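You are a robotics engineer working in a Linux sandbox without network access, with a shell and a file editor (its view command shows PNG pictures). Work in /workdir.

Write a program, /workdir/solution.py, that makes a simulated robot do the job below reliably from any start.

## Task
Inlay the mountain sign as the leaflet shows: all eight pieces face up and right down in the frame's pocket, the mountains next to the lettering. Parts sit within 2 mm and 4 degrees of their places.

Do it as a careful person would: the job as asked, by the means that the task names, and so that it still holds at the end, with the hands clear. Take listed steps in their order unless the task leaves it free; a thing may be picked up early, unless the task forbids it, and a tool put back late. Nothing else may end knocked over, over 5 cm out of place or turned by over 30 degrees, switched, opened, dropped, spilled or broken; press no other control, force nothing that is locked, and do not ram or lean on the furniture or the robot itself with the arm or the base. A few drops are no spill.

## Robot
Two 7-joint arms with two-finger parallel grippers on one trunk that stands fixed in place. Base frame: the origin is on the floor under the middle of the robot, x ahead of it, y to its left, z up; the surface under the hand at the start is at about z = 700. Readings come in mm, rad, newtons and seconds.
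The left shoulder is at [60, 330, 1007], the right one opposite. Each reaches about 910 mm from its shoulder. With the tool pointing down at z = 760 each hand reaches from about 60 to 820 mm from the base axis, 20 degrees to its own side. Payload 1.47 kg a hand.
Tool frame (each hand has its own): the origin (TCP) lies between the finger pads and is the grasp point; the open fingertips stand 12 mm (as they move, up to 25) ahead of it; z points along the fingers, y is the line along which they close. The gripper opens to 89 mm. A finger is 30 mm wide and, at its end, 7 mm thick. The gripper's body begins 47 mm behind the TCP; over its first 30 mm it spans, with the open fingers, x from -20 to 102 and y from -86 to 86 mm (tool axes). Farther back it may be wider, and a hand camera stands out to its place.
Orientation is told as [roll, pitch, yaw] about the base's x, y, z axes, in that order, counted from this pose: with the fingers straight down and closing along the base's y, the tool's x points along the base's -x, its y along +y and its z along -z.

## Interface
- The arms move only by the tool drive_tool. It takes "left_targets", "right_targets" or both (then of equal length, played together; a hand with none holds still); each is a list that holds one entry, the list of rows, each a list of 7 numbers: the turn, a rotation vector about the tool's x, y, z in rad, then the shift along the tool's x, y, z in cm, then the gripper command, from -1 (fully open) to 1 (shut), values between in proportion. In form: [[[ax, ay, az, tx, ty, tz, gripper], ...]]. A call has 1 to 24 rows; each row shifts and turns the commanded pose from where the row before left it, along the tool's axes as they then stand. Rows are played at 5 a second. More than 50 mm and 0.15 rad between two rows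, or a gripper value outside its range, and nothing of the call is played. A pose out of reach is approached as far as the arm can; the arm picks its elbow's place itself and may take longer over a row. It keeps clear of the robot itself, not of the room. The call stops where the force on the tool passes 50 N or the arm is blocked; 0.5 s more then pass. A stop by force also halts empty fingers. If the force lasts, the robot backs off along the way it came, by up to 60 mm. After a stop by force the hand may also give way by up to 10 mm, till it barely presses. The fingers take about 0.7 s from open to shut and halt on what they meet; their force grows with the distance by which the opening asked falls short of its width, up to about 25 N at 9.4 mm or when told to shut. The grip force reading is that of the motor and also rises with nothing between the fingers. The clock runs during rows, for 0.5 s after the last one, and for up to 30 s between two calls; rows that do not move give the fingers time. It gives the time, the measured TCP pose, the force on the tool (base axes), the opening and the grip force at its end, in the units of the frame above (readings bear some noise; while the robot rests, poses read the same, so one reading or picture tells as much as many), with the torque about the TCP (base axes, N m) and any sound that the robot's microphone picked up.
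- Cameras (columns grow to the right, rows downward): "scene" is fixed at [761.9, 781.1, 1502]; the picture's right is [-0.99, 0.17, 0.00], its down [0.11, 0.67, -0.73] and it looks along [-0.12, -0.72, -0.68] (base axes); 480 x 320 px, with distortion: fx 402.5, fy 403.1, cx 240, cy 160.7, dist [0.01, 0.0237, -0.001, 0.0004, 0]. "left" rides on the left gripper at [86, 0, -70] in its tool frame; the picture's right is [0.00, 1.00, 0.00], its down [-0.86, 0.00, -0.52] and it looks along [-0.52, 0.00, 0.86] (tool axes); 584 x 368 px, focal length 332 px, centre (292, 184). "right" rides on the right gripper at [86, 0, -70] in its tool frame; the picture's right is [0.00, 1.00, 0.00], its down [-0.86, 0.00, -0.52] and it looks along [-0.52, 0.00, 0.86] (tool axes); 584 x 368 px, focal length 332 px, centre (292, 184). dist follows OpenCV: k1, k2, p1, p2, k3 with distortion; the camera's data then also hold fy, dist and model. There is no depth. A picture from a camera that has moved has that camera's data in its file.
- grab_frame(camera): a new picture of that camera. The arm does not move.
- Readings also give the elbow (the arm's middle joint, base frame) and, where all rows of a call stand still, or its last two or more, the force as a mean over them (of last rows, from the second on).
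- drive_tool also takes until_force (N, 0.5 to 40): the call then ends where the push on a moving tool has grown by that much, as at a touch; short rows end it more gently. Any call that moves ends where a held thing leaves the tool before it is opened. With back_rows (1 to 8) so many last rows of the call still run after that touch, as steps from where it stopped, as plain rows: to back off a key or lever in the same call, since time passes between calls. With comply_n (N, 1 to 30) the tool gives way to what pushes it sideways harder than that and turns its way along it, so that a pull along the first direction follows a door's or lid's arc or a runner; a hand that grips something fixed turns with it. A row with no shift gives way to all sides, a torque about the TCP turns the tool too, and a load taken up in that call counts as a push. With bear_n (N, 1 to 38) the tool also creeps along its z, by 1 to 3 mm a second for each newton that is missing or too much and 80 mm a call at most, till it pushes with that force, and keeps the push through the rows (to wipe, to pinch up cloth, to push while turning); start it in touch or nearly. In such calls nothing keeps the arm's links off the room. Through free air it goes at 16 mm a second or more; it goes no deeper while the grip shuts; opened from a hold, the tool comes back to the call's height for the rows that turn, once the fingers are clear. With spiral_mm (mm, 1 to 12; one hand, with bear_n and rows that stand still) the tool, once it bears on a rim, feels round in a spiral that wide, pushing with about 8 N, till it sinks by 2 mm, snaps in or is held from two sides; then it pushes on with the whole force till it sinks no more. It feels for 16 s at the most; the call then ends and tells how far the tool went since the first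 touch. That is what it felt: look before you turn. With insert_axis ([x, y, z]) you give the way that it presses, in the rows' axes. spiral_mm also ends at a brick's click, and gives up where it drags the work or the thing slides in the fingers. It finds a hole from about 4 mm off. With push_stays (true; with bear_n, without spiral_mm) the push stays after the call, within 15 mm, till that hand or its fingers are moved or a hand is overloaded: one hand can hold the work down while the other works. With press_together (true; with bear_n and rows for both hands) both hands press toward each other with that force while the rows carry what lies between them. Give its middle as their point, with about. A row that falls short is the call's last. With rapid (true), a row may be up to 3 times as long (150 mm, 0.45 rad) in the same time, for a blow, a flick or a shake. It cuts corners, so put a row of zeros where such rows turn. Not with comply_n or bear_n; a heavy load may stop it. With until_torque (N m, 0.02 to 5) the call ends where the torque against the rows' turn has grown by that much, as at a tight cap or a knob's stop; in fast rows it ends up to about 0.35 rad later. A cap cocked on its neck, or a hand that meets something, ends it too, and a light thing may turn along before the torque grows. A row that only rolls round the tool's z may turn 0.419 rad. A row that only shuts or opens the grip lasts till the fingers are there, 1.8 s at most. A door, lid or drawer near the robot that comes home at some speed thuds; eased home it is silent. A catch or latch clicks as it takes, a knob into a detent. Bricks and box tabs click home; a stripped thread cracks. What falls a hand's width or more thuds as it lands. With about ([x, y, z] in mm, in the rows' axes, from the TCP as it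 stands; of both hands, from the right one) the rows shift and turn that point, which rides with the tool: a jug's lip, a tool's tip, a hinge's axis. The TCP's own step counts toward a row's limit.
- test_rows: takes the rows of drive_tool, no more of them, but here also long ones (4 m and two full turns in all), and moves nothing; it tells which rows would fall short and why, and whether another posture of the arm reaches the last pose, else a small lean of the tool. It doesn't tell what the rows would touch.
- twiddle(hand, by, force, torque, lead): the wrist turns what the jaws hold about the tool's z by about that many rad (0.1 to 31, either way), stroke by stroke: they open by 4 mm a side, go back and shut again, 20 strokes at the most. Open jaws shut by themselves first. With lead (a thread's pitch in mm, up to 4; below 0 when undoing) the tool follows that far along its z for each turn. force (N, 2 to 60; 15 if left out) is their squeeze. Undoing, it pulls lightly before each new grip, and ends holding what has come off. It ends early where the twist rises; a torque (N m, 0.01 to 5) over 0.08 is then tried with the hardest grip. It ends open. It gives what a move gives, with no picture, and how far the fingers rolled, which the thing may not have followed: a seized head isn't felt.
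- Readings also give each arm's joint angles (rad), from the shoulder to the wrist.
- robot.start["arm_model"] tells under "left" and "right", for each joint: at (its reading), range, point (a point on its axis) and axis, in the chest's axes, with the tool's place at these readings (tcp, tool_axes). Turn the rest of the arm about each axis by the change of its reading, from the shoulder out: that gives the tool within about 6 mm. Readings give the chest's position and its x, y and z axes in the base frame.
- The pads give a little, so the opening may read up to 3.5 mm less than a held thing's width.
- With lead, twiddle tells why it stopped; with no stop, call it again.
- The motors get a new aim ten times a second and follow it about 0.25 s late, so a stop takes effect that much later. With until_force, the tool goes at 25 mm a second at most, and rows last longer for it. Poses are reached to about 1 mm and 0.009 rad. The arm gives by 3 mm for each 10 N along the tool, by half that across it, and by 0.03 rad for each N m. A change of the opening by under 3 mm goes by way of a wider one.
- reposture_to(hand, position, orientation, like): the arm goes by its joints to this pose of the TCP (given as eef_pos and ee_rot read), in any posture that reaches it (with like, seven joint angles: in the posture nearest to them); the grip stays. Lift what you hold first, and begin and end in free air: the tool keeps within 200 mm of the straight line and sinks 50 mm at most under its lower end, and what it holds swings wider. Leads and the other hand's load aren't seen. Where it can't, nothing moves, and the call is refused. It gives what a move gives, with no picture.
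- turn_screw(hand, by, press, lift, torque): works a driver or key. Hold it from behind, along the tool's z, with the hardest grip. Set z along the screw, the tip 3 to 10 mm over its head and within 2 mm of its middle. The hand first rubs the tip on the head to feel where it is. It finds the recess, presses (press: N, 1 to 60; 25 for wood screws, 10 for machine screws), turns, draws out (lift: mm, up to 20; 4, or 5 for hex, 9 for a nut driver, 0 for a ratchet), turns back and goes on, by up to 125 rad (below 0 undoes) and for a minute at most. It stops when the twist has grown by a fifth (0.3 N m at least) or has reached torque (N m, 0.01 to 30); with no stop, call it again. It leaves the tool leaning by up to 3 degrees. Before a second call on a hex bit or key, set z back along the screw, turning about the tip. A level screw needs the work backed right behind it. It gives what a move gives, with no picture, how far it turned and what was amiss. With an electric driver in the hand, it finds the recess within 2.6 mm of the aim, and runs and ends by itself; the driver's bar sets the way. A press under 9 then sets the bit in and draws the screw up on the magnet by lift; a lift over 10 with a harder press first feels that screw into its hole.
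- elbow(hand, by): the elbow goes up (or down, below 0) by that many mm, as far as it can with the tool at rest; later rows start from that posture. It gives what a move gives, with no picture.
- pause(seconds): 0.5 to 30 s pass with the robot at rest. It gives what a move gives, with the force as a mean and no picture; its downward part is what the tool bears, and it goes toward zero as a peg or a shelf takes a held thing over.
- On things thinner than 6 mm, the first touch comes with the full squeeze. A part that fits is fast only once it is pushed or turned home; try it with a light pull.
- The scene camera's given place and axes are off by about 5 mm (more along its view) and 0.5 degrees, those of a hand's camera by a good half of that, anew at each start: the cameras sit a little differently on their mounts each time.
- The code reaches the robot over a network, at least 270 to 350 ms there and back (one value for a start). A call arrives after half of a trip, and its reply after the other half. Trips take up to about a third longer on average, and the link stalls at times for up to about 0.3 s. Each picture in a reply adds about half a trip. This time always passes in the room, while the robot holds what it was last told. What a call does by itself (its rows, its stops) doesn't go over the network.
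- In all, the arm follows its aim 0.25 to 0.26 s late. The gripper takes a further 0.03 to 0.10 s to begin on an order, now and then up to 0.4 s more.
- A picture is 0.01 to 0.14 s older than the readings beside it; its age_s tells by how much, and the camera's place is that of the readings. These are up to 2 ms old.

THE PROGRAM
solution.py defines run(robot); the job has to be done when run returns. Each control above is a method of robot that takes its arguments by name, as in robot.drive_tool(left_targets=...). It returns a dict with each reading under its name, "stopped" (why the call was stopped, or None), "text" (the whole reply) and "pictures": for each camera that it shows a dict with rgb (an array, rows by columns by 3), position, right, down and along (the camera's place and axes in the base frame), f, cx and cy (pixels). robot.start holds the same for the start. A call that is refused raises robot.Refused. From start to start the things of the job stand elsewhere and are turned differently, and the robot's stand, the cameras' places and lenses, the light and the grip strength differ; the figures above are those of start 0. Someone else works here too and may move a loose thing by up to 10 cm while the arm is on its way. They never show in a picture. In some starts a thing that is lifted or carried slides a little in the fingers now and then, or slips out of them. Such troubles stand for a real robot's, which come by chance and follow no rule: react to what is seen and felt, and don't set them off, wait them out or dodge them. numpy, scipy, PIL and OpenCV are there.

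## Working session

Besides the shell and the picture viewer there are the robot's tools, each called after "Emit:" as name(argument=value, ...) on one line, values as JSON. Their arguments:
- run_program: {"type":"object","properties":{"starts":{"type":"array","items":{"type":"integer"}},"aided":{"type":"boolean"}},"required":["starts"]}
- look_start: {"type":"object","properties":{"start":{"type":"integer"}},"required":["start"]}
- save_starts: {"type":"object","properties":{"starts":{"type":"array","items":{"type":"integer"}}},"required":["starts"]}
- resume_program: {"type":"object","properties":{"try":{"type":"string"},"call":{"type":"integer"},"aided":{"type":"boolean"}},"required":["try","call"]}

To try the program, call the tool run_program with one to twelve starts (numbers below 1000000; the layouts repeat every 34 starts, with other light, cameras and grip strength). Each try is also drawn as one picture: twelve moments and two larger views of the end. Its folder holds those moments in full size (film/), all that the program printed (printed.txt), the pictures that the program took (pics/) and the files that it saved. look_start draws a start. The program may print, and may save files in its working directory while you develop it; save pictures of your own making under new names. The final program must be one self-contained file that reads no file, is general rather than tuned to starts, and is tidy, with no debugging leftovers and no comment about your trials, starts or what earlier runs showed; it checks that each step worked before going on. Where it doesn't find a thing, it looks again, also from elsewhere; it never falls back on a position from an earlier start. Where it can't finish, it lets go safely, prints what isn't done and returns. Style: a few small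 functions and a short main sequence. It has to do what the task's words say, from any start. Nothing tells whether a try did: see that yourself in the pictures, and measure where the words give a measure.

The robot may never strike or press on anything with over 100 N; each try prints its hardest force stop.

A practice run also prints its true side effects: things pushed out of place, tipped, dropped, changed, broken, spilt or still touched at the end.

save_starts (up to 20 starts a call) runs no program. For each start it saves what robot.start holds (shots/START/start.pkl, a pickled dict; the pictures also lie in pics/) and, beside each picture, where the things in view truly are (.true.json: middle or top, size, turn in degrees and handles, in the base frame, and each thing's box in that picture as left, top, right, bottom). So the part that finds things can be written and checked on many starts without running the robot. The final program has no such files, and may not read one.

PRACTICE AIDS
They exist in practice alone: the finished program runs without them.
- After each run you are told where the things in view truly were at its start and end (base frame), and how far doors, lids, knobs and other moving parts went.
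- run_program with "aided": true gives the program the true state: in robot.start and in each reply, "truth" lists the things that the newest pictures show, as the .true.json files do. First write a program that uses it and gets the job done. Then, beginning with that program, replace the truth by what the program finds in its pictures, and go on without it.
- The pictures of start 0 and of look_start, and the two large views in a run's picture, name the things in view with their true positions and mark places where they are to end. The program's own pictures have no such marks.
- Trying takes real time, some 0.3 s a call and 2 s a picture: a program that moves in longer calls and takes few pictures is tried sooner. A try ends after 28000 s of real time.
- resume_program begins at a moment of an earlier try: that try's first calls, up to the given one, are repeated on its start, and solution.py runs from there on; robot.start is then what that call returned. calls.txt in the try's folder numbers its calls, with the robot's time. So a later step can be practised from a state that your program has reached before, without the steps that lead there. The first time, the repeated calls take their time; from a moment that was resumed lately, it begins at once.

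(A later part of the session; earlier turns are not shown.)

```bash
cd /workdir; for r in 0 17; do grep -E 'PLAN|TROUBLE|Looking|aimed|entered|rested|touched|calibrated|laid|STOP|test|slid|located' runs/009_start$r/printed.txt | head -32| cut -c1-150; done; grep -E ' at |test' runs/009_start21/printed.txt | head -8 | cut -c1-250; grep -h miss runs/009_start17/printed.txt | cut -c1-70 | head -40
```

```text
[40 64s] touched -0.89 [0.60 0.50 0.70] stopped in row 15 (right hand): the force on the tool changed by as mu
[41 67s] calibrated right 0.90 <-0.9 -0.1 -0.5 yaw -0.0 tilt 0.0,0.1> <588.3 -118.7 699.5 yaw -120.7 tilt 0.0,-0.0>
[41 67s] PLAN brown mountain piece 1 right 0.95 68.67 <0.1 -8.9 36.8 az -133.6 z -0.12,-0.13> <462.2 -222.8 699.5 yaw -149.3 tilt 0.0,0.0>
[55 111s] laid <-0.5 0.5 0.2 yaw 0.2 tilt 0.1,-0.1>
[57 115s] PLAN brown mountain piece 1 right 0.00 57.70 <-2.6 -9.9 44.1 az 90.0 z 0.00,0.00> None
[74 148s] aimed <1.7 1.5 1.9 yaw 0.0 tilt -0.1,0.2> [-0.50 -0.30 -0.10] False
[75 151s] entered <1.2 1.5 -3.0 yaw 0.0 tilt -0.1,0.2> [0.10 0.60 -0.10] False
[76 153s] rested <-0.8 -0.4 -1.7 yaw 0.0 tilt 0.0,-0.2> [0.00 0.10 0.30] False
[80 161s] touched -0.20 [-0.70 -0.10 0.30] stopped in row 13 (right hand): the force on the tool changed by as mu
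[81 164s] PLAN red mountain piece 2 right 0.60 78.26 <-1.0 -5.7 33.5 az 145.0 z 0.00,0.00> <558.2 89.2 699.5 yaw -149.4 tilt 0.0,0.0>
[93 190s] laid <-0.8 0.2 0.2 yaw 0.2 tilt -0.1,0.3>
[95 194s] PLAN red mountain piece 2 right 0.00 57.70 <1.5 0.0 44.1 az 90.0 z 0.00,0.00> None
[119 230s] aimed <0.6 0.5 0.8 yaw 0.4 tilt -0.2,-0.3> [-0.20 -0.60 -0.60] False
[120 232s] entered <-0.8 2.2 -1.7 yaw -0.2 tilt 0.2,-0.0> [-1.20 -0.80 1.90] False
[121 234s] rested <-0.7 0.4 -1.8 yaw -0.2 tilt 0.0,0.2> [1.70 -1.70 2.40] False
[125 242s] touched -0.31 [0.40 0.60 0.50] stopped in row 13 (right hand): the force on the tool changed by as mu
[126 245s] PLAN brown mountain piece 3 right 0.00 57.70 <-1.2 0.0 44.1 az 90.0 z 0.00,0.00> None
[141 270s] aimed <-0.4 1.5 1.9 yaw 0.1 tilt 0.0,0.0> [0.30 0.80 -0.50] False
[142 272s] entered <-0.6 1.4 -2.9 yaw 0.1 tilt 0.0,0.0> [-0.50 -0.30 0.10] False
[143 274s] rested <-0.7 -0.0 -2.0 yaw 0.1 tilt 0.1,0.1> [1.00 -0.20 -0.80] False
[147 283s] touched -0.33 [-0.20 -0.10 1.00] stopped in row 12 (right hand): the force on the tool changed by as mu
Looking again: no clear way.
Looking again: no clear way.
Looking again: no clear way.
Looking again: no clear way.
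Looking again: no clear way.
Not done: the red mountain piece 4 is not inlaid.
Not done: the blue sky piece 1 is not inlaid.
Not done: the blue sky piece 2 is not inlaid.
Not done: the blue sky piece 3 is not inlaid.
Not done: the blue sky piece 4 is not inlaid.
[41 67s] touched -1.79 [-1.10 -0.70 0.60] stopped in row 15 (right hand): the force on the tool changed by as mu
[42 69s] calibrated right 0.90 <-2.3 1.3 4.2 yaw -0.2 tilt 0.3,0.0> <645.7 -112.4 699.3 yaw -133.1 tilt 0.0,-0.0>
[42 69s] PLAN brown mountain piece 1 right 0.00 57.70 <-2.6 -9.9 44.1 az 90.0 z 0.00,0.00> None
[62 112s] aimed <1.3 1.8 1.3 yaw 0.1 tilt 0.0,0.1> [-0.30 -0.30 0.70] False
[63 114s] entered <1.6 0.7 -2.5 yaw 0.1 tilt 0.1,-0.6> [-0.50 -0.30 -0.80] False
[64 116s] rested <-0.2 -0.1 -2.3 yaw 0.1 tilt 0.0,0.1> [-0.30 -0.40 -1.40] False
[68 124s] touched -0.05 [-0.30 0.00 -0.20] stopped in row 12 (right hand): the force on the tool changed by as mu
[69 126s] PLAN red mountain piece 2 right 0.00 57.70 <1.5 0.0 44.1 az 90.0 z 0.00,0.00> None
[77 140s] TROUBLE the fingers missed the red mountain piece 2
Looking again: the fingers missed the red mountain piece 2.
[100 190s] touched 2.28 [-0.50 -0.50 0.10] stopped in row 12 (left hand): the force on the tool changed by as muc
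[101 193s] calibrated left 0.96 <-0.6 1.0 -7.0 yaw -0.0 tilt 0.4,-0.0> <645.7 -110.9 699.4 yaw -133.3 tilt 0.0,-0.0>
[101 193s] PLAN red mountain piece 2 left 0.90 78.26 <-1.0 -5.7 33.5 az -35.0 z 0.00,0.00> <607.5 101.4 699.4 yaw -133.0 tilt 0.0,0.0>
[113 217s] laid <-0.3 -0.1 -0.5 yaw -0.1 tilt 0.1,-0.2>
[117 228s] PLAN red mountain piece 2 right 0.40 57.70 <1.5 0.0 44.1 az -90.0 z 0.00,0.00> None
[139 262s] aimed <-0.2 1.7 0.9 yaw 0.1 tilt 0.4,0.2> [-0.30 -0.40 -0.70] False
[140 264s] entered <-0.6 1.5 -1.4 yaw 0.2 tilt -0.2,0.1> [-0.60 0.90 1.50] False
[149 276s] aimed <-0.6 1.6 1.2 yaw -0.2 tilt 0.3,0.1> [-0.30 0.10 -0.70] False
[150 279s] entered <-0.9 1.9 -1.0 yaw -0.2 tilt 0.1,-0.1> [-0.30 0.20 0.50] True
[162 294s] aimed <-0.5 1.4 0.9 yaw -0.1 tilt 0.1,0.2> [-0.20 0.00 -1.60] False
[163 296s] entered <-0.3 1.8 -2.8 yaw -0.1 tilt -0.1,-0.5> [-0.20 -0.10 -0.60] False
[164 298s] rested <0.4 0.8 -1.9 yaw -0.0 tilt -0.0,0.4> [1.10 -2.10 -0.80] False
[168 305s] touched -0.23 [-0.20 -0.10 0.30] stopped in row 12 (right hand): the force on the tool changed by as mu
[169 308s] PLAN brown mountain piece 3 right 0.00 57.70 <-1.2 0.0 44.1 az -90.0 z 0.00,0.00> None
[186 334s] aimed <-0.7 1.4 2.0 yaw -0.1 tilt -0.2,-0.2> [0.30 -0.40 0.30] False
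[187 337s] entered <-0.3 1.3 -4.0 yaw 0.6 tilt 0.1,0.2> [0.10 0.40 0.00] False
[188 338s] rested <-0.4 0.2 -3.0 yaw -0.0 tilt -0.2,-0.1> [0.70 -1.30 -1.10] False
[192 347s] touched -0.15 [0.00 -0.60 0.00] stopped in row 12 (right hand): the force on the tool changed by as mu
Looking again: no way to get hold of the red mountain piece 4.
Looking again: no way to get hold of the red mountain piece 4.
Looking again: no way to get hold of the red mountain piece 4.
Looking again: no way to get hold of the red mountain piece 4.
[2 6s]   at right <300.8 -346.3 1040.4 az -49.8 z -0.00,-0.00> stretch 326 roll -2.34/-2.20
  test: left hand would fall short: row 8, 9 (row 8: the arm would meet the robot's body; short by 21.0 mm and 0.052 rad; no clear posture reaches the last pose from here; it does with the tool turned by [-0.209, 0.14, -0.087] rad about the base axes
[5 10s]   at left <134.1 472.5 1042.0 az 0.1 z 0.48,0.00> stretch 262 roll -1.63/-2.16
[12 20s]   at left <339.6 386.9 1041.9 az -30.0 z 0.41,-0.24> stretch 272 roll -2.08/-2.11
[26 39s]   at left <112.7 379.3 1056.1 az 0.2 z 0.09,0.00> stretch 291 roll -2.70/-2.13
  test: left hand would fall short: row 3 (row 3: the arm would meet the robot's body; short by 17.0 mm and 0.105 rad; another posture of the arm reaches the last pose)
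  test: left hand would fall short: row 3 (row 3: the arm would meet the robot's body; short by 23.0 mm and 0.122 rad; another posture of the arm reaches the last pose)
  test: left hand would fall short: row 3 (row 3: the arm would meet the robot's body; short by 9.0 mm and 0.052 rad; another posture of the arm reaches the last pose)
[47 90s]     miss [-0.77 -0.49 -0.06] [-0.11  0.    0.02]
[48 91s]     miss [-0.24  0.81 -0.36] [-0.11  0.    0.02]
[49 92s]     miss [ 0.24 -0.61 -0.36] [-0.11 -0.   -0.09]
[50 93s]     miss [ 0.11 -0.36  0.84] [-0.11 -0.   -0.09]
[51 94s]     miss [-0.52  0.9  -0.26] [ 0.29 -0.23 -0.09]
[61 111s]     miss [0.09 0.2  1.16] [-0.13  0.24  0.05]
[74 135s]     miss [ 0.93 -0.46  0.19] [ 0.   -0.   -0.16]
[77 140s] TROUBLE the fingers missed the red mountain piece 2
Looking again: the fingers missed the red mountain piece 2.
[122 239s]     miss [ 0.62 -0.11 -0.46] [0.   0.11 0.07]
[132 255s]     miss [ 0.29 -0.79  0.72] [-0.34 -0.11  0.14]
[133 256s]     miss [-0.17  0.03  0.63] [ 0.35 -0.11  0.08]
[134 257s]     miss [-0.07 -0.44  0.02] [-0.33 -0.05 -0.43]
[135 258s]     miss [0.25 0.63 0.05] [-0.05  0.28  0.21]
[136 259s]     miss [ 0.4   0.36 -0.15] [ 0.35 -0.17  0.08]
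[137 260s]     miss [-0.33 -0.72 -0.59] [-0.34 -0.06  0.14]
[138 261s]     miss [0.18 0.26 0.74] [ 0.01  0.24 -0.42]
[146 273s]     miss [-0.26 -0.79  0.79] [ 0.18  0.35 -0.41]
[147 274s]     miss [-0.08  0.58  0.02] [-0.23  0.05  0.21]
[148 275s]     miss [ 0.24 -0.54 -0.1 ] [-0.23  0.05  0.1 ]
[156 287s]     miss [0.8  0.02 1.24] [-0.23  0.01  0.43]
[157 288s]     miss [-0.72 -0.41 -0.49] [ 0.47  0.08 -0.08]
[158 289s]     miss [0.36 1.01 0.26] [-0.05 -0.32 -0.15]
[159 290s]     miss [-0.6  -0.    0.03] [-0.05 -0.21 -0.15]
[160 292s]     miss [ 0.47 -0.05  0.33] [ 0.06  0.54 -0.07]
[161 293s]     miss [0.24 0.01 0.54] [-0.06 -0.28  0.48]
[174 316s]     miss [ 0.17 -0.26 -1.09] [ 0.29 -0.11  0.04]
[184 332s]     miss [-0.17 -0.76  0.58] [ 0.19 -0.16 -0.07]
[185 334s]     miss [-0.37  0.93  0.38] [ 0.19 -0.16 -0.07]
```

```bash
cd /workdir && ls && cat build.sh && wc -l src/*.py dev/*.py && cat src/a_model.py src/b_vision.py
```

```text
build.sh
dev
pics
runs
shots
solution.py
src
start0
#!/bin/sh
cd /workdir; cat src/[a-f]_*.py dev/logpatch.py > solution.py; python3 -m pyflakes solution.py 2>/dev/null; python3 -c "import ast;ast.parse(open('/workdir/solution.py').read())"
  156 src/a_model.py
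  406 src/b_vision.py
  166 src/c_arm.py
  276 src/d_plan.py
  190 src/e_job.py
  189 src/f_work.py
   35 dev/col.py
   19 dev/draw.py
   21 dev/lib0.py
   52 dev/logpatch.py
   13 dev/main_survey.py
   89 dev/meas.py
   13 dev/mont.py
   41 dev/off.py
   10 dev/t2.py
   13 dev/t3.py
    3 dev/t4.py
   21 dev/t_vis.py
    9 dev/tab.py
   13 dev/truth.py
 1735 total
"""Inlay the mountain sign: four mountains, then four sky pieces, left to right.

Lengths are in mm, angles in rad, poses are 4 x 4 matrices. A thing's own axes are those
of the finished sign: x along the lettering, y toward the sky, z up from its underside.
"""
import copy
import itertools

import cv2
import numpy as np
from scipy.ndimage import gaussian_filter1d, map_coordinates
from scipy.spatial import cKDTree
from scipy.spatial.transform import Rotation

TABLE = 700.0
RIM, FLOOR = 21.0, 13.0             # heights of the frame's face and of its pocket's floor
POCKET = (-80.3, -43.3, 80.3, 62.3)
RIDGE = (32, 74, 46, 66, 30)        # the skyline over the pocket's lower edge, strip by strip
STRIP, PICTURE, KERF, BEVEL = 40.0, 105.0, 0.15, 0.8


class Trouble(Exception):
    """A step did not work out."""


# ---------------------------------------------------------------- poses and shapes

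def shift(x=0.0, y=0.0, z=0.0):
    pose = np.eye(4)
    pose[:3, 3] = x, y, z
    return pose


def turn(x=0.0, y=0.0, z=0.0):
    pose = np.eye(4)
    pose[:3, :3] = cv2.Rodrigues(np.array([x, y, z], float))[0]
    return pose


def twist(six):
    return shift(*six[:3]) @ turn(*six[3:])


def inverse(pose):
    return np.linalg.inv(pose)


def apply(pose, points):
    return points @ pose[:3, :3].T + pose[:3, 3]


def rotvec(pose):
    return Rotation.from_matrix(pose[:3, :3]).as_rotvec()


def unit(v):
    return v / (np.linalg.norm(v, axis=-1, keepdims=True) + 1e-12)


def heading(pose):
    return np.arctan2(pose[1, 0], pose[0, 0])


def slant(pose):
    """Angle between a thing's z axis and the vertical."""
    return np.arccos(np.clip(pose[2, 2], -1, 1))


def apart(a, b):
    """Distance and angle between two poses."""
    between = inverse(a) @ b
    return np.linalg.norm(between[:3, 3]), np.linalg.norm(rotvec(between))


def rectangle(x0, y0, x1, y1):
    return np.array([(x0, y0), (x1, y0), (x1, y1), (x0, y1)], float)


def at_height(outline, z):
    return np.c_[outline, np.full(len(outline), z)]


def sides(outline):
    """Start, end and outward normal of each side of a counter-clockwise outline."""
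    ends = np.roll(outline, -1, axis=0)
    return list(zip(outline, ends, unit((ends - outline)[:, ::-1] * [1, -1])))


def inset(outline, by):
    normals = np.array([n for _, _, n in sides(outline)])
    before = np.roll(normals, 1, axis=0)
    return outline - by * (normals + before) / (1 + (normals * before).sum(1))[:, None]


class Thing:
    """An upright prism of one colour, with the pose at which it was last seen."""

    def __init__(self, name, colour, outline, height, rounding):
        self.name, self.colour, self.outline, self.height = name, colour, outline, height
        self.rounding = rounding
        self.corners = np.r_[at_height(outline, 0), at_height(outline, height)]
        self.pose = None
        self.edges = []                     # start, end and the normals of the two faces
        core, up = sides(inset(outline, rounding)), np.array([0, 0, 1.0])
        for (a, b, n), (_, _, before) in zip(core, core[-1:] + core[:-1]):
            low, high = at_height([a, b], rounding), at_height([a, b], height - rounding)
            n, before = np.r_[n, 0], np.r_[before, 0]
            self.edges += [(*high, up, n), (*low, -up, n), (low[0], high[0], before, n)]
        self.lips = []                      # the sharp edges round a pocket
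        self.peak = None                    # the corner under a snow cap
        xs, ys = (np.arange(lo + 2, hi, 4.0) for lo, hi in zip(outline.min(0), outline.max(0)))
        grid = np.array([p for p in itertools.product(xs, ys)
                         if all((p - a) @ n < 0 for a, _, n in sides(outline))])
        rim = np.concatenate([np.linspace(a, b, int(np.linalg.norm(b - a) / 3))
                              for a, b, _ in sides(outline)])
        self.face = at_height(grid, height)
        self.skin = np.concatenate([self.face] + [at_height(rim, z)
                                                  for z in np.arange(height, 0, -7)])

    def snowy(self, points):
        if self.peak is None:
            return np.zeros(len(points), bool)
        return (np.linalg.norm(points - self.peak, axis=1) < 20) & (points[:, 2] > self.height - 1)


class Frame(Thing):
    def __init__(self):
        super().__init__("frame", "maple", rectangle(-98, -80, 98, 80), RIM, rounding=2.0)
        up = np.array([0, 0, 1.0])
        self.lips = [(*at_height([a, b], RIM), up, -np.r_[n, 0])
                     for a, b, n in sides(rectangle(*POCKET))]
        sunken = ((self.skin[:, :2] > POCKET[:2]) & (self.skin[:, :2] < POCKET[2:])).all(axis=1)
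        self.skin[sunken, 2] = FLOOR


class Piece(Thing):
    def __init__(self, strip, sky):
        left, right = RIDGE[strip:strip + 2]
        if sky:
            shape = [(0, left), (STRIP, right), (STRIP, PICTURE), (0, PICTURE)]
        else:
            shape = [(0, 0), (STRIP, 0), (STRIP, right), (0, left)]
        shape = inset(np.array(shape, float), KERF) + [strip * STRIP - 80, -43]
        moments = cv2.moments(shape.astype(np.float32))
        middle = np.array([moments["m10"], moments["m01"]]) / moments["m00"]
        colour = "blue" if sky else ("brown", "red")[strip % 2]
        name = f"{colour} {'sky' if sky else 'mountain'} piece {strip + 1}"
        super().__init__(name, colour, shape - middle, 18.0 if sky else 24.0, BEVEL)
        self.strip, self.sky = strip, sky
        self.slot = shift(*middle, FLOOR)   # its place in the frame
        if not sky:
            self.peak = np.r_[max(self.outline, key=lambda p: p[1]), self.height]
        self.grasp = None                   # the tool's pose in its axes while it is held
        self.inlaid = False


# ---------------------------------------------------------------- seeing

def camera_pose(picture):
    pose = shift(*picture["position"])
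    axes = np.array([picture["right"], picture["down"], picture["along"]]).T
    pose[:3, :3] = Rotation.from_matrix(axes).as_matrix()
    return pose


def table_white(rgb):
    """The colour of the bright, neutral part of a picture."""
    top = rgb.max(2).astype(float)
    neutral = top - rgb.min(2) < 0.2 * top
    return np.median(rgb[neutral & (top >= np.percentile(top[neutral], 60))], axis=0)


def colour_masks(rgb, white):
    r, g, b = np.moveaxis((cv2.GaussianBlur(rgb, (0, 0), 0.7) + 3) / white, 2, 0)
    warm, yellow, bright = np.log(r / g), np.log(g / b), np.maximum(r, b)
    masks = {
        "blue": ((warm + yellow < -0.36) & (bright > 0.2)) | ((yellow > 0.65) & (warm < 0.4)),
        "red": warm > 0.56,
        "brown": (warm - 0.6 * yellow > 0.09) & (warm > 0.16) & (warm < 0.56) & (bright < 0.9),
        "maple": (warm + yellow > 0.15) & (yellow > 0.06) & (yellow < 0.45)
                 & (warm - 0.6 * yellow < 0.09) & (bright > 0.4),
    }
    return {name: mask.astype(np.float32) for name, mask in masks.items()}


def sample(image, pixels):
    return map_coordinates(image, [pixels[..., 1], pixels[..., 0]], order=1, mode="nearest")


class View:
    """A picture from a hand camera, with the pose that the hand had."""

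    def __init__(self, arm, picture):
        self.arm = arm
        self.rgb = picture["rgb"].astype(np.float32)
        self.hand = camera_pose(picture) @ inverse(arm.given_mount)
        self.focal = picture["f"]
        self.centre = np.array([picture["cx"], picture["cy"]]) - 0.5
        self.size = np.array(self.rgb.shape[1::-1])
        self.masks = colour_masks(self.rgb, arm.white)
        self.hidden = np.zeros(self.rgb.shape[:2], np.uint8)
        for box, side in itertools.product(hand_boxes(arm.read("finger_gap"))[:3], (1, -1)):
            self.hide(self.hand, np.array(list(itertools.product(*box.T))) * [1, side, 1], 1)

    def hide(self, pose, corners, margin):
        hull = cv2.convexHull(np.round(self.project(pose, corners)).astype(np.int32))
        cv2.fillConvexPoly(self.hidden, hull, 1)
        cv2.polylines(self.hidden, [hull], True, 1, 2 * margin)

    def behind(self, things):
        """The same view without the parts that these things cover."""
        view = copy.copy(self)
        view.hidden = self.hidden.copy()
        for thing in things:
            view.hide(thing.pose, thing.corners, 4)
        return view

    @property
    def camera(self):
        return self.hand @ self.arm.mount

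    def pixels(self, seen):
        """Pixels of points given in the camera's axes."""
        return seen[:, :2] / np.maximum(seen[:, 2:], 5) * self.focal + self.centre

    def project(self, pose, points):
        return self.pixels(apply(inverse(self.camera) @ pose, points))

    def rays(self, pixels):
        return np.c_[(pixels - self.centre) / self.focal, np.ones(len(pixels))]

    def point_at(self, pixel, z):
        """Where a pixel's ray comes down to a height, or None."""
        camera = self.camera
        ray = camera[:3, :3] @ self.rays(np.array([pixel]))[0]
        return camera[:3, 3] + ray * (z - camera[2, 3]) / ray[2] if ray[2] < -0.2 else None

    def shows(self, pixels, margin=0):
        inside = ((pixels >= margin) & (pixels <= self.size - 1 - margin)).all(axis=-1)
        return inside & (sample(self.hidden, pixels) == 0)


def edge_points(thing, pose, view, inner):
    """Points on a thing's outline in a view, and on its inner edges if asked.

    Returns them with their edges' directions and the normals away from the thing's colour.
    """
    eye = (inverse(pose) @ view.camera)[:3, 3]
    found = []
    for edges, is_lip in ((thing.edges, False), (thing.lips if inner else [], True)):
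        for a, b, one, other in edges:
            sight, along = unit(eye - (a + b) / 2), unit(b - a)
            least, most = sorted([one @ sight, other @ sight])
            out = unit(np.cross(along, sight))
            out *= np.sign(out @ (one + other if least <= 0 else other))
            if most < 0.05:
                continue
            if is_lip:
                offset = 0
            elif least <= 0:
                offset = thing.rounding * out
            elif inner and least > 0.12 and not thing.lips:
                offset = thing.rounding * unit(one + other)
            else:
                continue
            length = np.linalg.norm(np.diff(view.project(pose, np.array([a, b])), axis=0))
            steps = np.linspace(0, 1, int(np.clip(length / 8, 2, 24)) + 2)[1:-1, None]
            points = a + steps * (b - a) + offset
            found += [(p, along, out) for p in points[~thing.snowy(points)]]
    found = np.array(found).reshape(-1, 3, 3)
    return np.moveaxis(found[view.shows(view.project(pose, found[:, 0]), 5)], 1, 0)


def match_edges(thing, pose, view, reach):
    """Look across each edge for its place in the picture: by colour if far, by contrast if near.

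    Returns the matched points, their pixels and normals, and how many points were looked for.
    """
    near = reach < 5
    points, along, out = edge_points(thing, pose, view, near)
    pixels = view.project(pose, points)
    tangent = unit(view.project(pose, points + along) - pixels)
    normal = tangent[:, ::-1] * [1, -1]
    normal *= np.sign(((view.project(pose, points + out) - pixels) * normal).sum(1))[:, None]
    offsets = np.arange(-reach - 3, reach + 3.1, 0.5)
    grid = (pixels[:, None, None] + offsets[:, None, None] * normal[:, None, None]
            + np.arange(-3, 4, 1.5)[:, None] * tangent[:, None, None])
    if near:
        rgb = np.stack([sample(view.rgb[..., c], grid).mean(2) for c in range(3)], axis=-1)
        energy = gaussian_filter1d(np.square(np.gradient(rgb, axis=1)).sum(2), 1.6, axis=1)
        strength = np.sqrt(energy[:, 6:-6]) / 2
    else:
        own = sample(view.masks[thing.colour], grid).mean(2)
        strength = own[:, 3:-9] + own[:, 1:-11] - own[:, 9:-3] - own[:, 11:-1]
    offsets, index = offsets[6:-6], np.arange(len(points))
    best = (strength * (1 - 0.3 * (offsets / reach) ** 2)).argmax(1).clip(1, len(offsets) - 2)
    low, peak, high = (strength[index, best + k] for k in (-1, 0, 1))
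    fine = (0.5 * (low - high) / np.minimum(low - 2 * peak + high, -1e-6)).clip(-1, 1)
    matched = pixels + normal * (offsets[best] + 0.5 * fine)[:, None]
    return points[peak > 1], matched[peak > 1], normal[peak > 1], len(points)


def solve(residuals, x, spread, scale):
    """Robust Gauss-Newton steps from x, held back by the spread expected of each unknown."""
    stiffness = np.diag(1 / np.square(spread))
    for softness in (4, 2, 1, 1):
        now = residuals(x)
        slope = np.array([residuals(x + 1e-4 * e) - now for e in np.eye(len(x))]).T / 1e-4
        weight = 1 / (1 + (now / (scale * softness)) ** 2) ** 2 / (2 * scale) ** 2
        x = x - np.linalg.solve((slope.T * weight) @ slope + stiffness,
                                (slope.T * weight) @ now + stiffness @ x)
    return x


FLAT = np.array([30, 30, 1e-3, 1e-5, 1e-5, 0.5])       # spreads: may only slide and turn
LEVEL = np.array([30, 30, 2, 1e-5, 1e-5, 0.5])         # may also lie higher or lower
SETTLED = np.array([30, 30, 0.1, 1e-5, 1e-5, 0.5])
FREE = np.array([30, 30, 20, 0.4, 0.4, 0.5])
MOUNT = np.array([3, 3, 3, 0.007, 0.007, 0.007])


def fit(thing, start, views, spread=FLAT, reaches=(12, 6, 3, 2), mount=False):
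    """Fit a thing's edges to the views, with the camera's mount too if asked.

    Returns the pose and the share of the edge points that lie on an edge in the pictures.
    """
    arm, spread = views[0].arm, np.r_[spread, MOUNT] if mount else spread
    x = np.zeros(len(spread))

    def place(x):
        if mount:
            arm.mount = arm.given_mount @ twist(x[6:])
        return start @ twist(x[:6])

    def residuals(x):
        pose = place(x)
        return np.concatenate([((view.project(pose, points) - pixels) * normal).sum(1)
                               for view, (points, pixels, normal, _) in zip(views, matches)])

    for reach in reaches:
        matches = [match_edges(thing, place(x), view, reach) for view in views]
        x = solve(residuals, x, spread, reach / 4)
    return place(x), (np.abs(residuals(x)) < 0.8).sum() / max(12, sum(m[3] for m in matches))


def stencil(thing, pose, view):
    """Weights that add up a colour mask to 1 where the thing lies so, and their corner pixel."""
    hull = cv2.convexHull(view.project(pose, thing.corners).astype(np.float32))[:, 0]
    border = max(2, int(0.1 * np.sqrt(cv2.contourArea(hull))))
    corner = np.floor(hull.min(0)).astype(int) - border
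    body = np.zeros((np.ceil(hull.max(0)).astype(int) - corner + border + 1)[::-1], np.uint8)
    cv2.fillConvexPoly(body, np.round((hull - corner) * 8).astype(np.int32), 1, shift=3)
    ring = cv2.dilate(body, np.ones((2 * border + 1,) * 2, np.uint8)) - body
    if isinstance(thing, Frame):
        pocket = view.project(pose, at_height(rectangle(*POCKET), RIM))
        cv2.fillConvexPoly(body, np.round(pocket - corner).astype(np.int32), 0)
    elif thing.peak is not None:
        snow = view.project(pose, np.r_[thing.face[thing.snowy(thing.face)], [thing.peak]])
        cv2.fillConvexPoly(body, cv2.convexHull(np.round(snow - corner).astype(np.int32)), 0)
    return (body / body.sum() - ring / ring.sum()).astype(np.float32), corner


def window(image, corner, size):
    """A part of an image, filled up with zeros beyond its borders."""
    move = np.array([[1, 0, -corner[0]], [0, 1, -corner[1]]], float)
    return cv2.warpAffine(image, move, tuple(int(n) for n in size), flags=cv2.INTER_NEAREST)


def likeness(thing, pose, view):
    """How well the patch of the thing's colour has its outline: 1 at best."""
    middle = apply(inverse(view.camera) @ pose, np.zeros((1, 3)))
    if middle[0, 2] < 60 or np.abs(view.pixels(middle) - view.centre).max() > view.centre[0]:
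        return 0.0
    weights, corner = stencil(thing, pose, view)
    return float((window(view.masks[thing.colour], corner, weights.shape[::-1]) * weights).sum())


def candidates(thing, view, z):
    """Rough poses of a thing lying flat, the best few for each patch of its colour."""
    mask = view.masks[thing.colour]
    patches = cv2.morphologyEx(mask, cv2.MORPH_OPEN, np.ones((5, 5), np.uint8)).astype(np.uint8)
    _, _, stats, middles = cv2.connectedComponentsWithStats(patches)
    for (x, y, w, h, area), middle in zip(stats[1:], middles[1:]):
        spot = view.point_at(middle, z + thing.height / 2)
        if spot is None or np.hypot(*spot[:2]) > 1100:
            continue
        place = shift(spot[0], spot[1], z)
        expected = (stencil(thing, place, view)[0] > 0).sum()
        if not 0.4 * expected < area < 5 * expected:
            continue
        found = []
        for yaw in np.radians(np.arange(0, 360, 10)):
            weights, corner = stencil(thing, place @ turn(z=yaw), view)
            slack = np.array([w, h]) // 2
            scores = cv2.matchTemplate(window(mask, corner - slack, weights.shape[::-1] + 2 * slack),
                                       weights, cv2.TM_CCORR)
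            _, score, _, where = cv2.minMaxLoc(scores)
            spot = view.point_at(middle + where - slack, z + thing.height / 2)
            if spot is not None and score > 0.45:
                found.append((score, shift(spot[0], spot[1], z) @ turn(z=yaw)))
        kept = []
        for _, pose in sorted(found, key=lambda f: -f[0]):
            if len(kept) < 3 and all(apart(pose, k)[0] > 20 or apart(pose, k)[1] > 0.5 for k in kept):
                kept.append(pose)
        yield from kept


def painted(thing, pose, view):
    """Whether the frame's lettering or a mountain's snow shows where it belongs."""
    if isinstance(thing, Frame):
        strip = np.mgrid[-67:-55:1.0, -70:70:1.0][::-1].reshape(2, -1).T
        grey = sample(view.rgb[..., 1], view.project(pose, at_height(strip, RIM))).reshape(12, -1)
        return np.median(np.abs(grey[:, 4:] - grey[:, :-4]).mean(0)) > 0.06 * grey.mean()
    if thing.peak is None:
        return True
    grey = sample(view.rgb[..., 1], view.project(pose, thing.face))
    snow = np.linalg.norm(thing.face - thing.peak, axis=1) < 13
    own = sample(view.masks[thing.colour], view.project(pose, thing.face[snow]))
    return own.mean() < 0.5 and np.median(grey[snow]) > 1.6 * np.median(grey[~snow])


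def quality(thing, pose, views, support):
    """How sure a fit is, from 0 to 1."""
    if not any(painted(thing, pose, view) for view in views):
        return 0.0
    return (support + np.mean([likeness(thing, pose, view) for view in views])) / 2


def sightings(thing, views, z, spread=LEVEL):
    """Fitted poses at which the views may show a thing, each with its quality, the best first."""
    found = []
    for view in views:
        for pose in candidates(thing, view, z):
            if any(apart(pose, p)[0] < 8 and apart(pose, p)[1] < 0.2 for _, p in found):
                continue
            pose, _ = fit(thing, pose, [view], reaches=(12, 6))
            shown = [v for v in views if v is view or v.shows(v.project(pose, thing.face)).all()]
            pose, support = fit(thing, pose, shown, spread, reaches=(6, 3, 2))
            found.append((quality(thing, pose, shown, support), pose))
    return sorted(found, key=lambda f: -f[0])


class Evidence:
    """What a view says for or against many poses of a piece at once."""

    def __init__(self, view, piece, others):
        self.view, self.piece = view, piece
        own = view.masks[piece.colour]
        self.own = cv2.morphologyEx(own, cv2.MORPH_CLOSE, np.ones((9, 9), np.uint8))
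        self.unexplained = own * (1 - view.behind(others).hidden)
        grey = cv2.GaussianBlur(np.log(view.rgb + 20) * 60 - 150, (0, 0), 0.7).clip(0, 255)
        edges = cv2.Canny(grey.astype(np.uint8), 8, 16, L2gradient=True) > 0
        dx, dy = (cv2.Sobel(grey, -1, *order) for order in ((1, 0), (0, 1)))
        across = np.arctan2(2 * (dx * dy).sum(2), (dx ** 2 - dy ** 2).sum(2))
        self.distance = np.array([
            cv2.distanceTransform(np.uint8(~edges | (np.cos(across - k * np.pi / 6) < 0.85)), cv2.DIST_L2, 3)
            for k in range(12)])

    def look_up(self, image, pixels, *layer):
        column, row = np.moveaxis(np.round(pixels).clip(0, self.view.size - 1).astype(int), -1, 0)
        return image[(*layer, row, column)]

    def score(self, poses, blur):
        piece, seen = self.piece, inverse(self.view.camera) @ poses

        def project(points):
            moved = np.einsum("nij,pj->npi", seen[:, :3, :3], points) + seen[:, None, :3, 3]
            return self.view.pixels(moved.reshape(-1, 3)).reshape(len(poses), -1, 2)

        a, b, one, other = np.moveaxis(np.array(piece.edges), 1, 0)
        sight = -np.einsum("nji,nj->ni", seen[:, :3, :3], seen[:, :3, 3])[:, None] - a
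        facing = ((sight * one).sum(2) > 0) | ((sight * other).sum(2) > 0)
        start, end = project(a), project(b)
        way = end - start
        layer = np.round(np.arctan2(-way[..., 0], way[..., 1]) * 12 / np.pi).astype(int) % 12
        pixels = start + np.linspace(0.1, 0.9, 5)[:, None, None, None] * way
        weight = facing * np.linalg.norm(way, axis=2) * (1 - self.look_up(self.view.hidden, pixels))
        near = np.exp(-self.look_up(self.distance, pixels, layer) / blur)
        middle = piece.corners.mean(0)
        inner = project(middle + 0.75 * (piece.corners - middle))
        outer = project(middle + 1.3 * (np.r_[piece.corners, (a + b) / 2] - middle))
        return ((near * weight).sum((0, 2)) / (weight.sum((0, 2)) + 1)
                + 0.5 * np.maximum(self.look_up(self.own, inner), self.look_up(self.view.hidden, inner)).mean(1)
                - 0.3 * self.look_up(self.unexplained, outer).mean(1))


def locate(piece, views, others, spot, level):
    """The pose of a piece that lies anyhow near a spot, and how well it fits the views."""
    random, evidence = np.random.default_rng(0), [Evidence(view, piece, others) for view in views]
    grid = np.mgrid[-130:130:4, -130:130:4, 8:58:4].reshape(3, -1).T + [*spot, level]
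    votes = [np.where(e.view.shows(pixels), 3 * e.look_up(e.own, pixels) - 2, 0)
             for e in evidence for pixels in [e.view.project(np.eye(4), grid)]]
    grid = grid[np.sum(votes, axis=0) >= 2]
    grid = grid[cKDTree(np.concatenate([apply(t.pose, t.skin) for t in others])).query(grid)[0] > 8]
    for thing in others:
        local = apply(inverse(thing.pose), grid)
        grid = grid[~np.all([(local[:, :2] - a) @ n < 0 for a, _, n in sides(thing.outline)], axis=0)
                    | (local[:, 2] > (FLOOR if thing.lips else thing.height))]
    if len(grid) < 10:
        return None, 0.0

    def scattered(count, distance, angles):
        poses = np.tile(np.eye(4), (count, 1, 1))
        poses[:, :3, :3] = Rotation.from_rotvec(random.normal(size=(count, 3)) * angles).as_matrix()
        poses[:, :3, 3] = random.normal(size=(count, 3)) * distance
        return poses

    def scores(poses, blur):
        lowest = (poses[:, 2, :3] @ (piece.corners - middle).T).min(1) + poses[:, 2, 3]
        return (np.mean([e.score(poses @ shift(*-middle), blur) for e in evidence], axis=0)
                - np.maximum(level - 1 - lowest, 0) / 30)

    middle, found = np.array([0, 0, piece.height / 2]), []
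    face = copy.copy(piece)                 # the lower edges may be hidden in the pocket
    face.edges = piece.edges[::3]
    for tilt in (0.25, 0.25, 0.25, 3):
        poses = scattered(8000, 0, [0, 0, 9]) @ scattered(8000, 2, [tilt, tilt, 0])
        poses[:, :3, 3] += random.choice(grid, len(poses))
        poses = poses[np.argsort(-scores(poses, 6))[:60]]
        for size in np.geomspace(4, 0.6, 14):
            tried = poses @ scattered(20 * len(poses), size, size / 25).reshape(20, -1, 4, 4)
            tried[0] = poses
            merit = scores(tried.reshape(-1, 4, 4), 1 + size).reshape(20, -1)
            order = np.argsort(-merit.max(0))[:int(0.85 * len(poses)) + 1]
            poses = tried[merit.argmax(0)[order], order]
        found += [fit(face if slant(pose) < 1 else piece, pose @ shift(*-middle), views, FREE, (4, 3, 2))
                  for pose in poses[:2]]
    return max(found, key=lambda f: f[1] + scores((f[0] @ shift(*middle))[None], 1.5)[0])


def stereo(first, others):
    """Points on sharp edges, in the first camera's axes, from a sweep over depths."""
    def detail(view):
        grey = view.rgb.mean(2)
        return cv2.GaussianBlur(grey, (0, 0), 0.8) - cv2.GaussianBlur(grey, (0, 0), 5)

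    def near_edges(image):
        return cv2.blur(image, (7, 7))[rows, columns]

    lens = np.array([[first.focal, 0, first.centre[0]], [0, first.focal, first.centre[1]], [0, 0, 1]])
    own, gain = detail(first), 200 / first.arm.white.mean()
    edges = cv2.Canny((128 + gain * own).clip(0, 255).astype(np.uint8), 30, 45, L2gradient=True)
    rows, columns = np.nonzero(edges * (1 - cv2.dilate(first.hidden, np.ones((21, 21), np.uint8))))
    nearness = np.linspace(1 / 900, 1 / 130, 150)
    scores = np.ones((len(nearness), len(rows)), np.float32)
    for view in others:
        between, image = inverse(view.camera) @ first.camera, detail(view)
        for k, near in enumerate(nearness):
            warp = lens @ (between[:3, :3] + np.outer(between[:3, 3], [0, 0, near])) @ inverse(lens)
            seen = cv2.warpPerspective(image, warp, own.shape[::-1],
                                       flags=cv2.INTER_LINEAR | cv2.WARP_INVERSE_MAP)
            agreement = 2 * near_edges(seen * own) / (near_edges(seen ** 2 + own ** 2) + 1)
            scores[k] = np.minimum(scores[k], agreement)
    best, index = scores.argmax(0).clip(1, len(nearness) - 2), np.arange(len(rows))
    low, peak, high = (scores[best + k, index] for k in (-1, 0, 1))
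    rival = np.where(np.abs(np.arange(len(nearness))[:, None] - best) > 3, scores, -1).max(0)
    fine = (0.5 * (low - high) / np.minimum(low - 2 * peak + high, -1e-6)).clip(-1, 1)
    depth = 1 / (nearness[best] + fine * (nearness[1] - nearness[0]))
    points = (first.rays(np.c_[columns, rows]) * depth[:, None])[(peak > 0.75) & (peak - rival > 0.1)]
    return points[cKDTree(points).query_ball_point(points, 10, return_length=True) >= 5]
```

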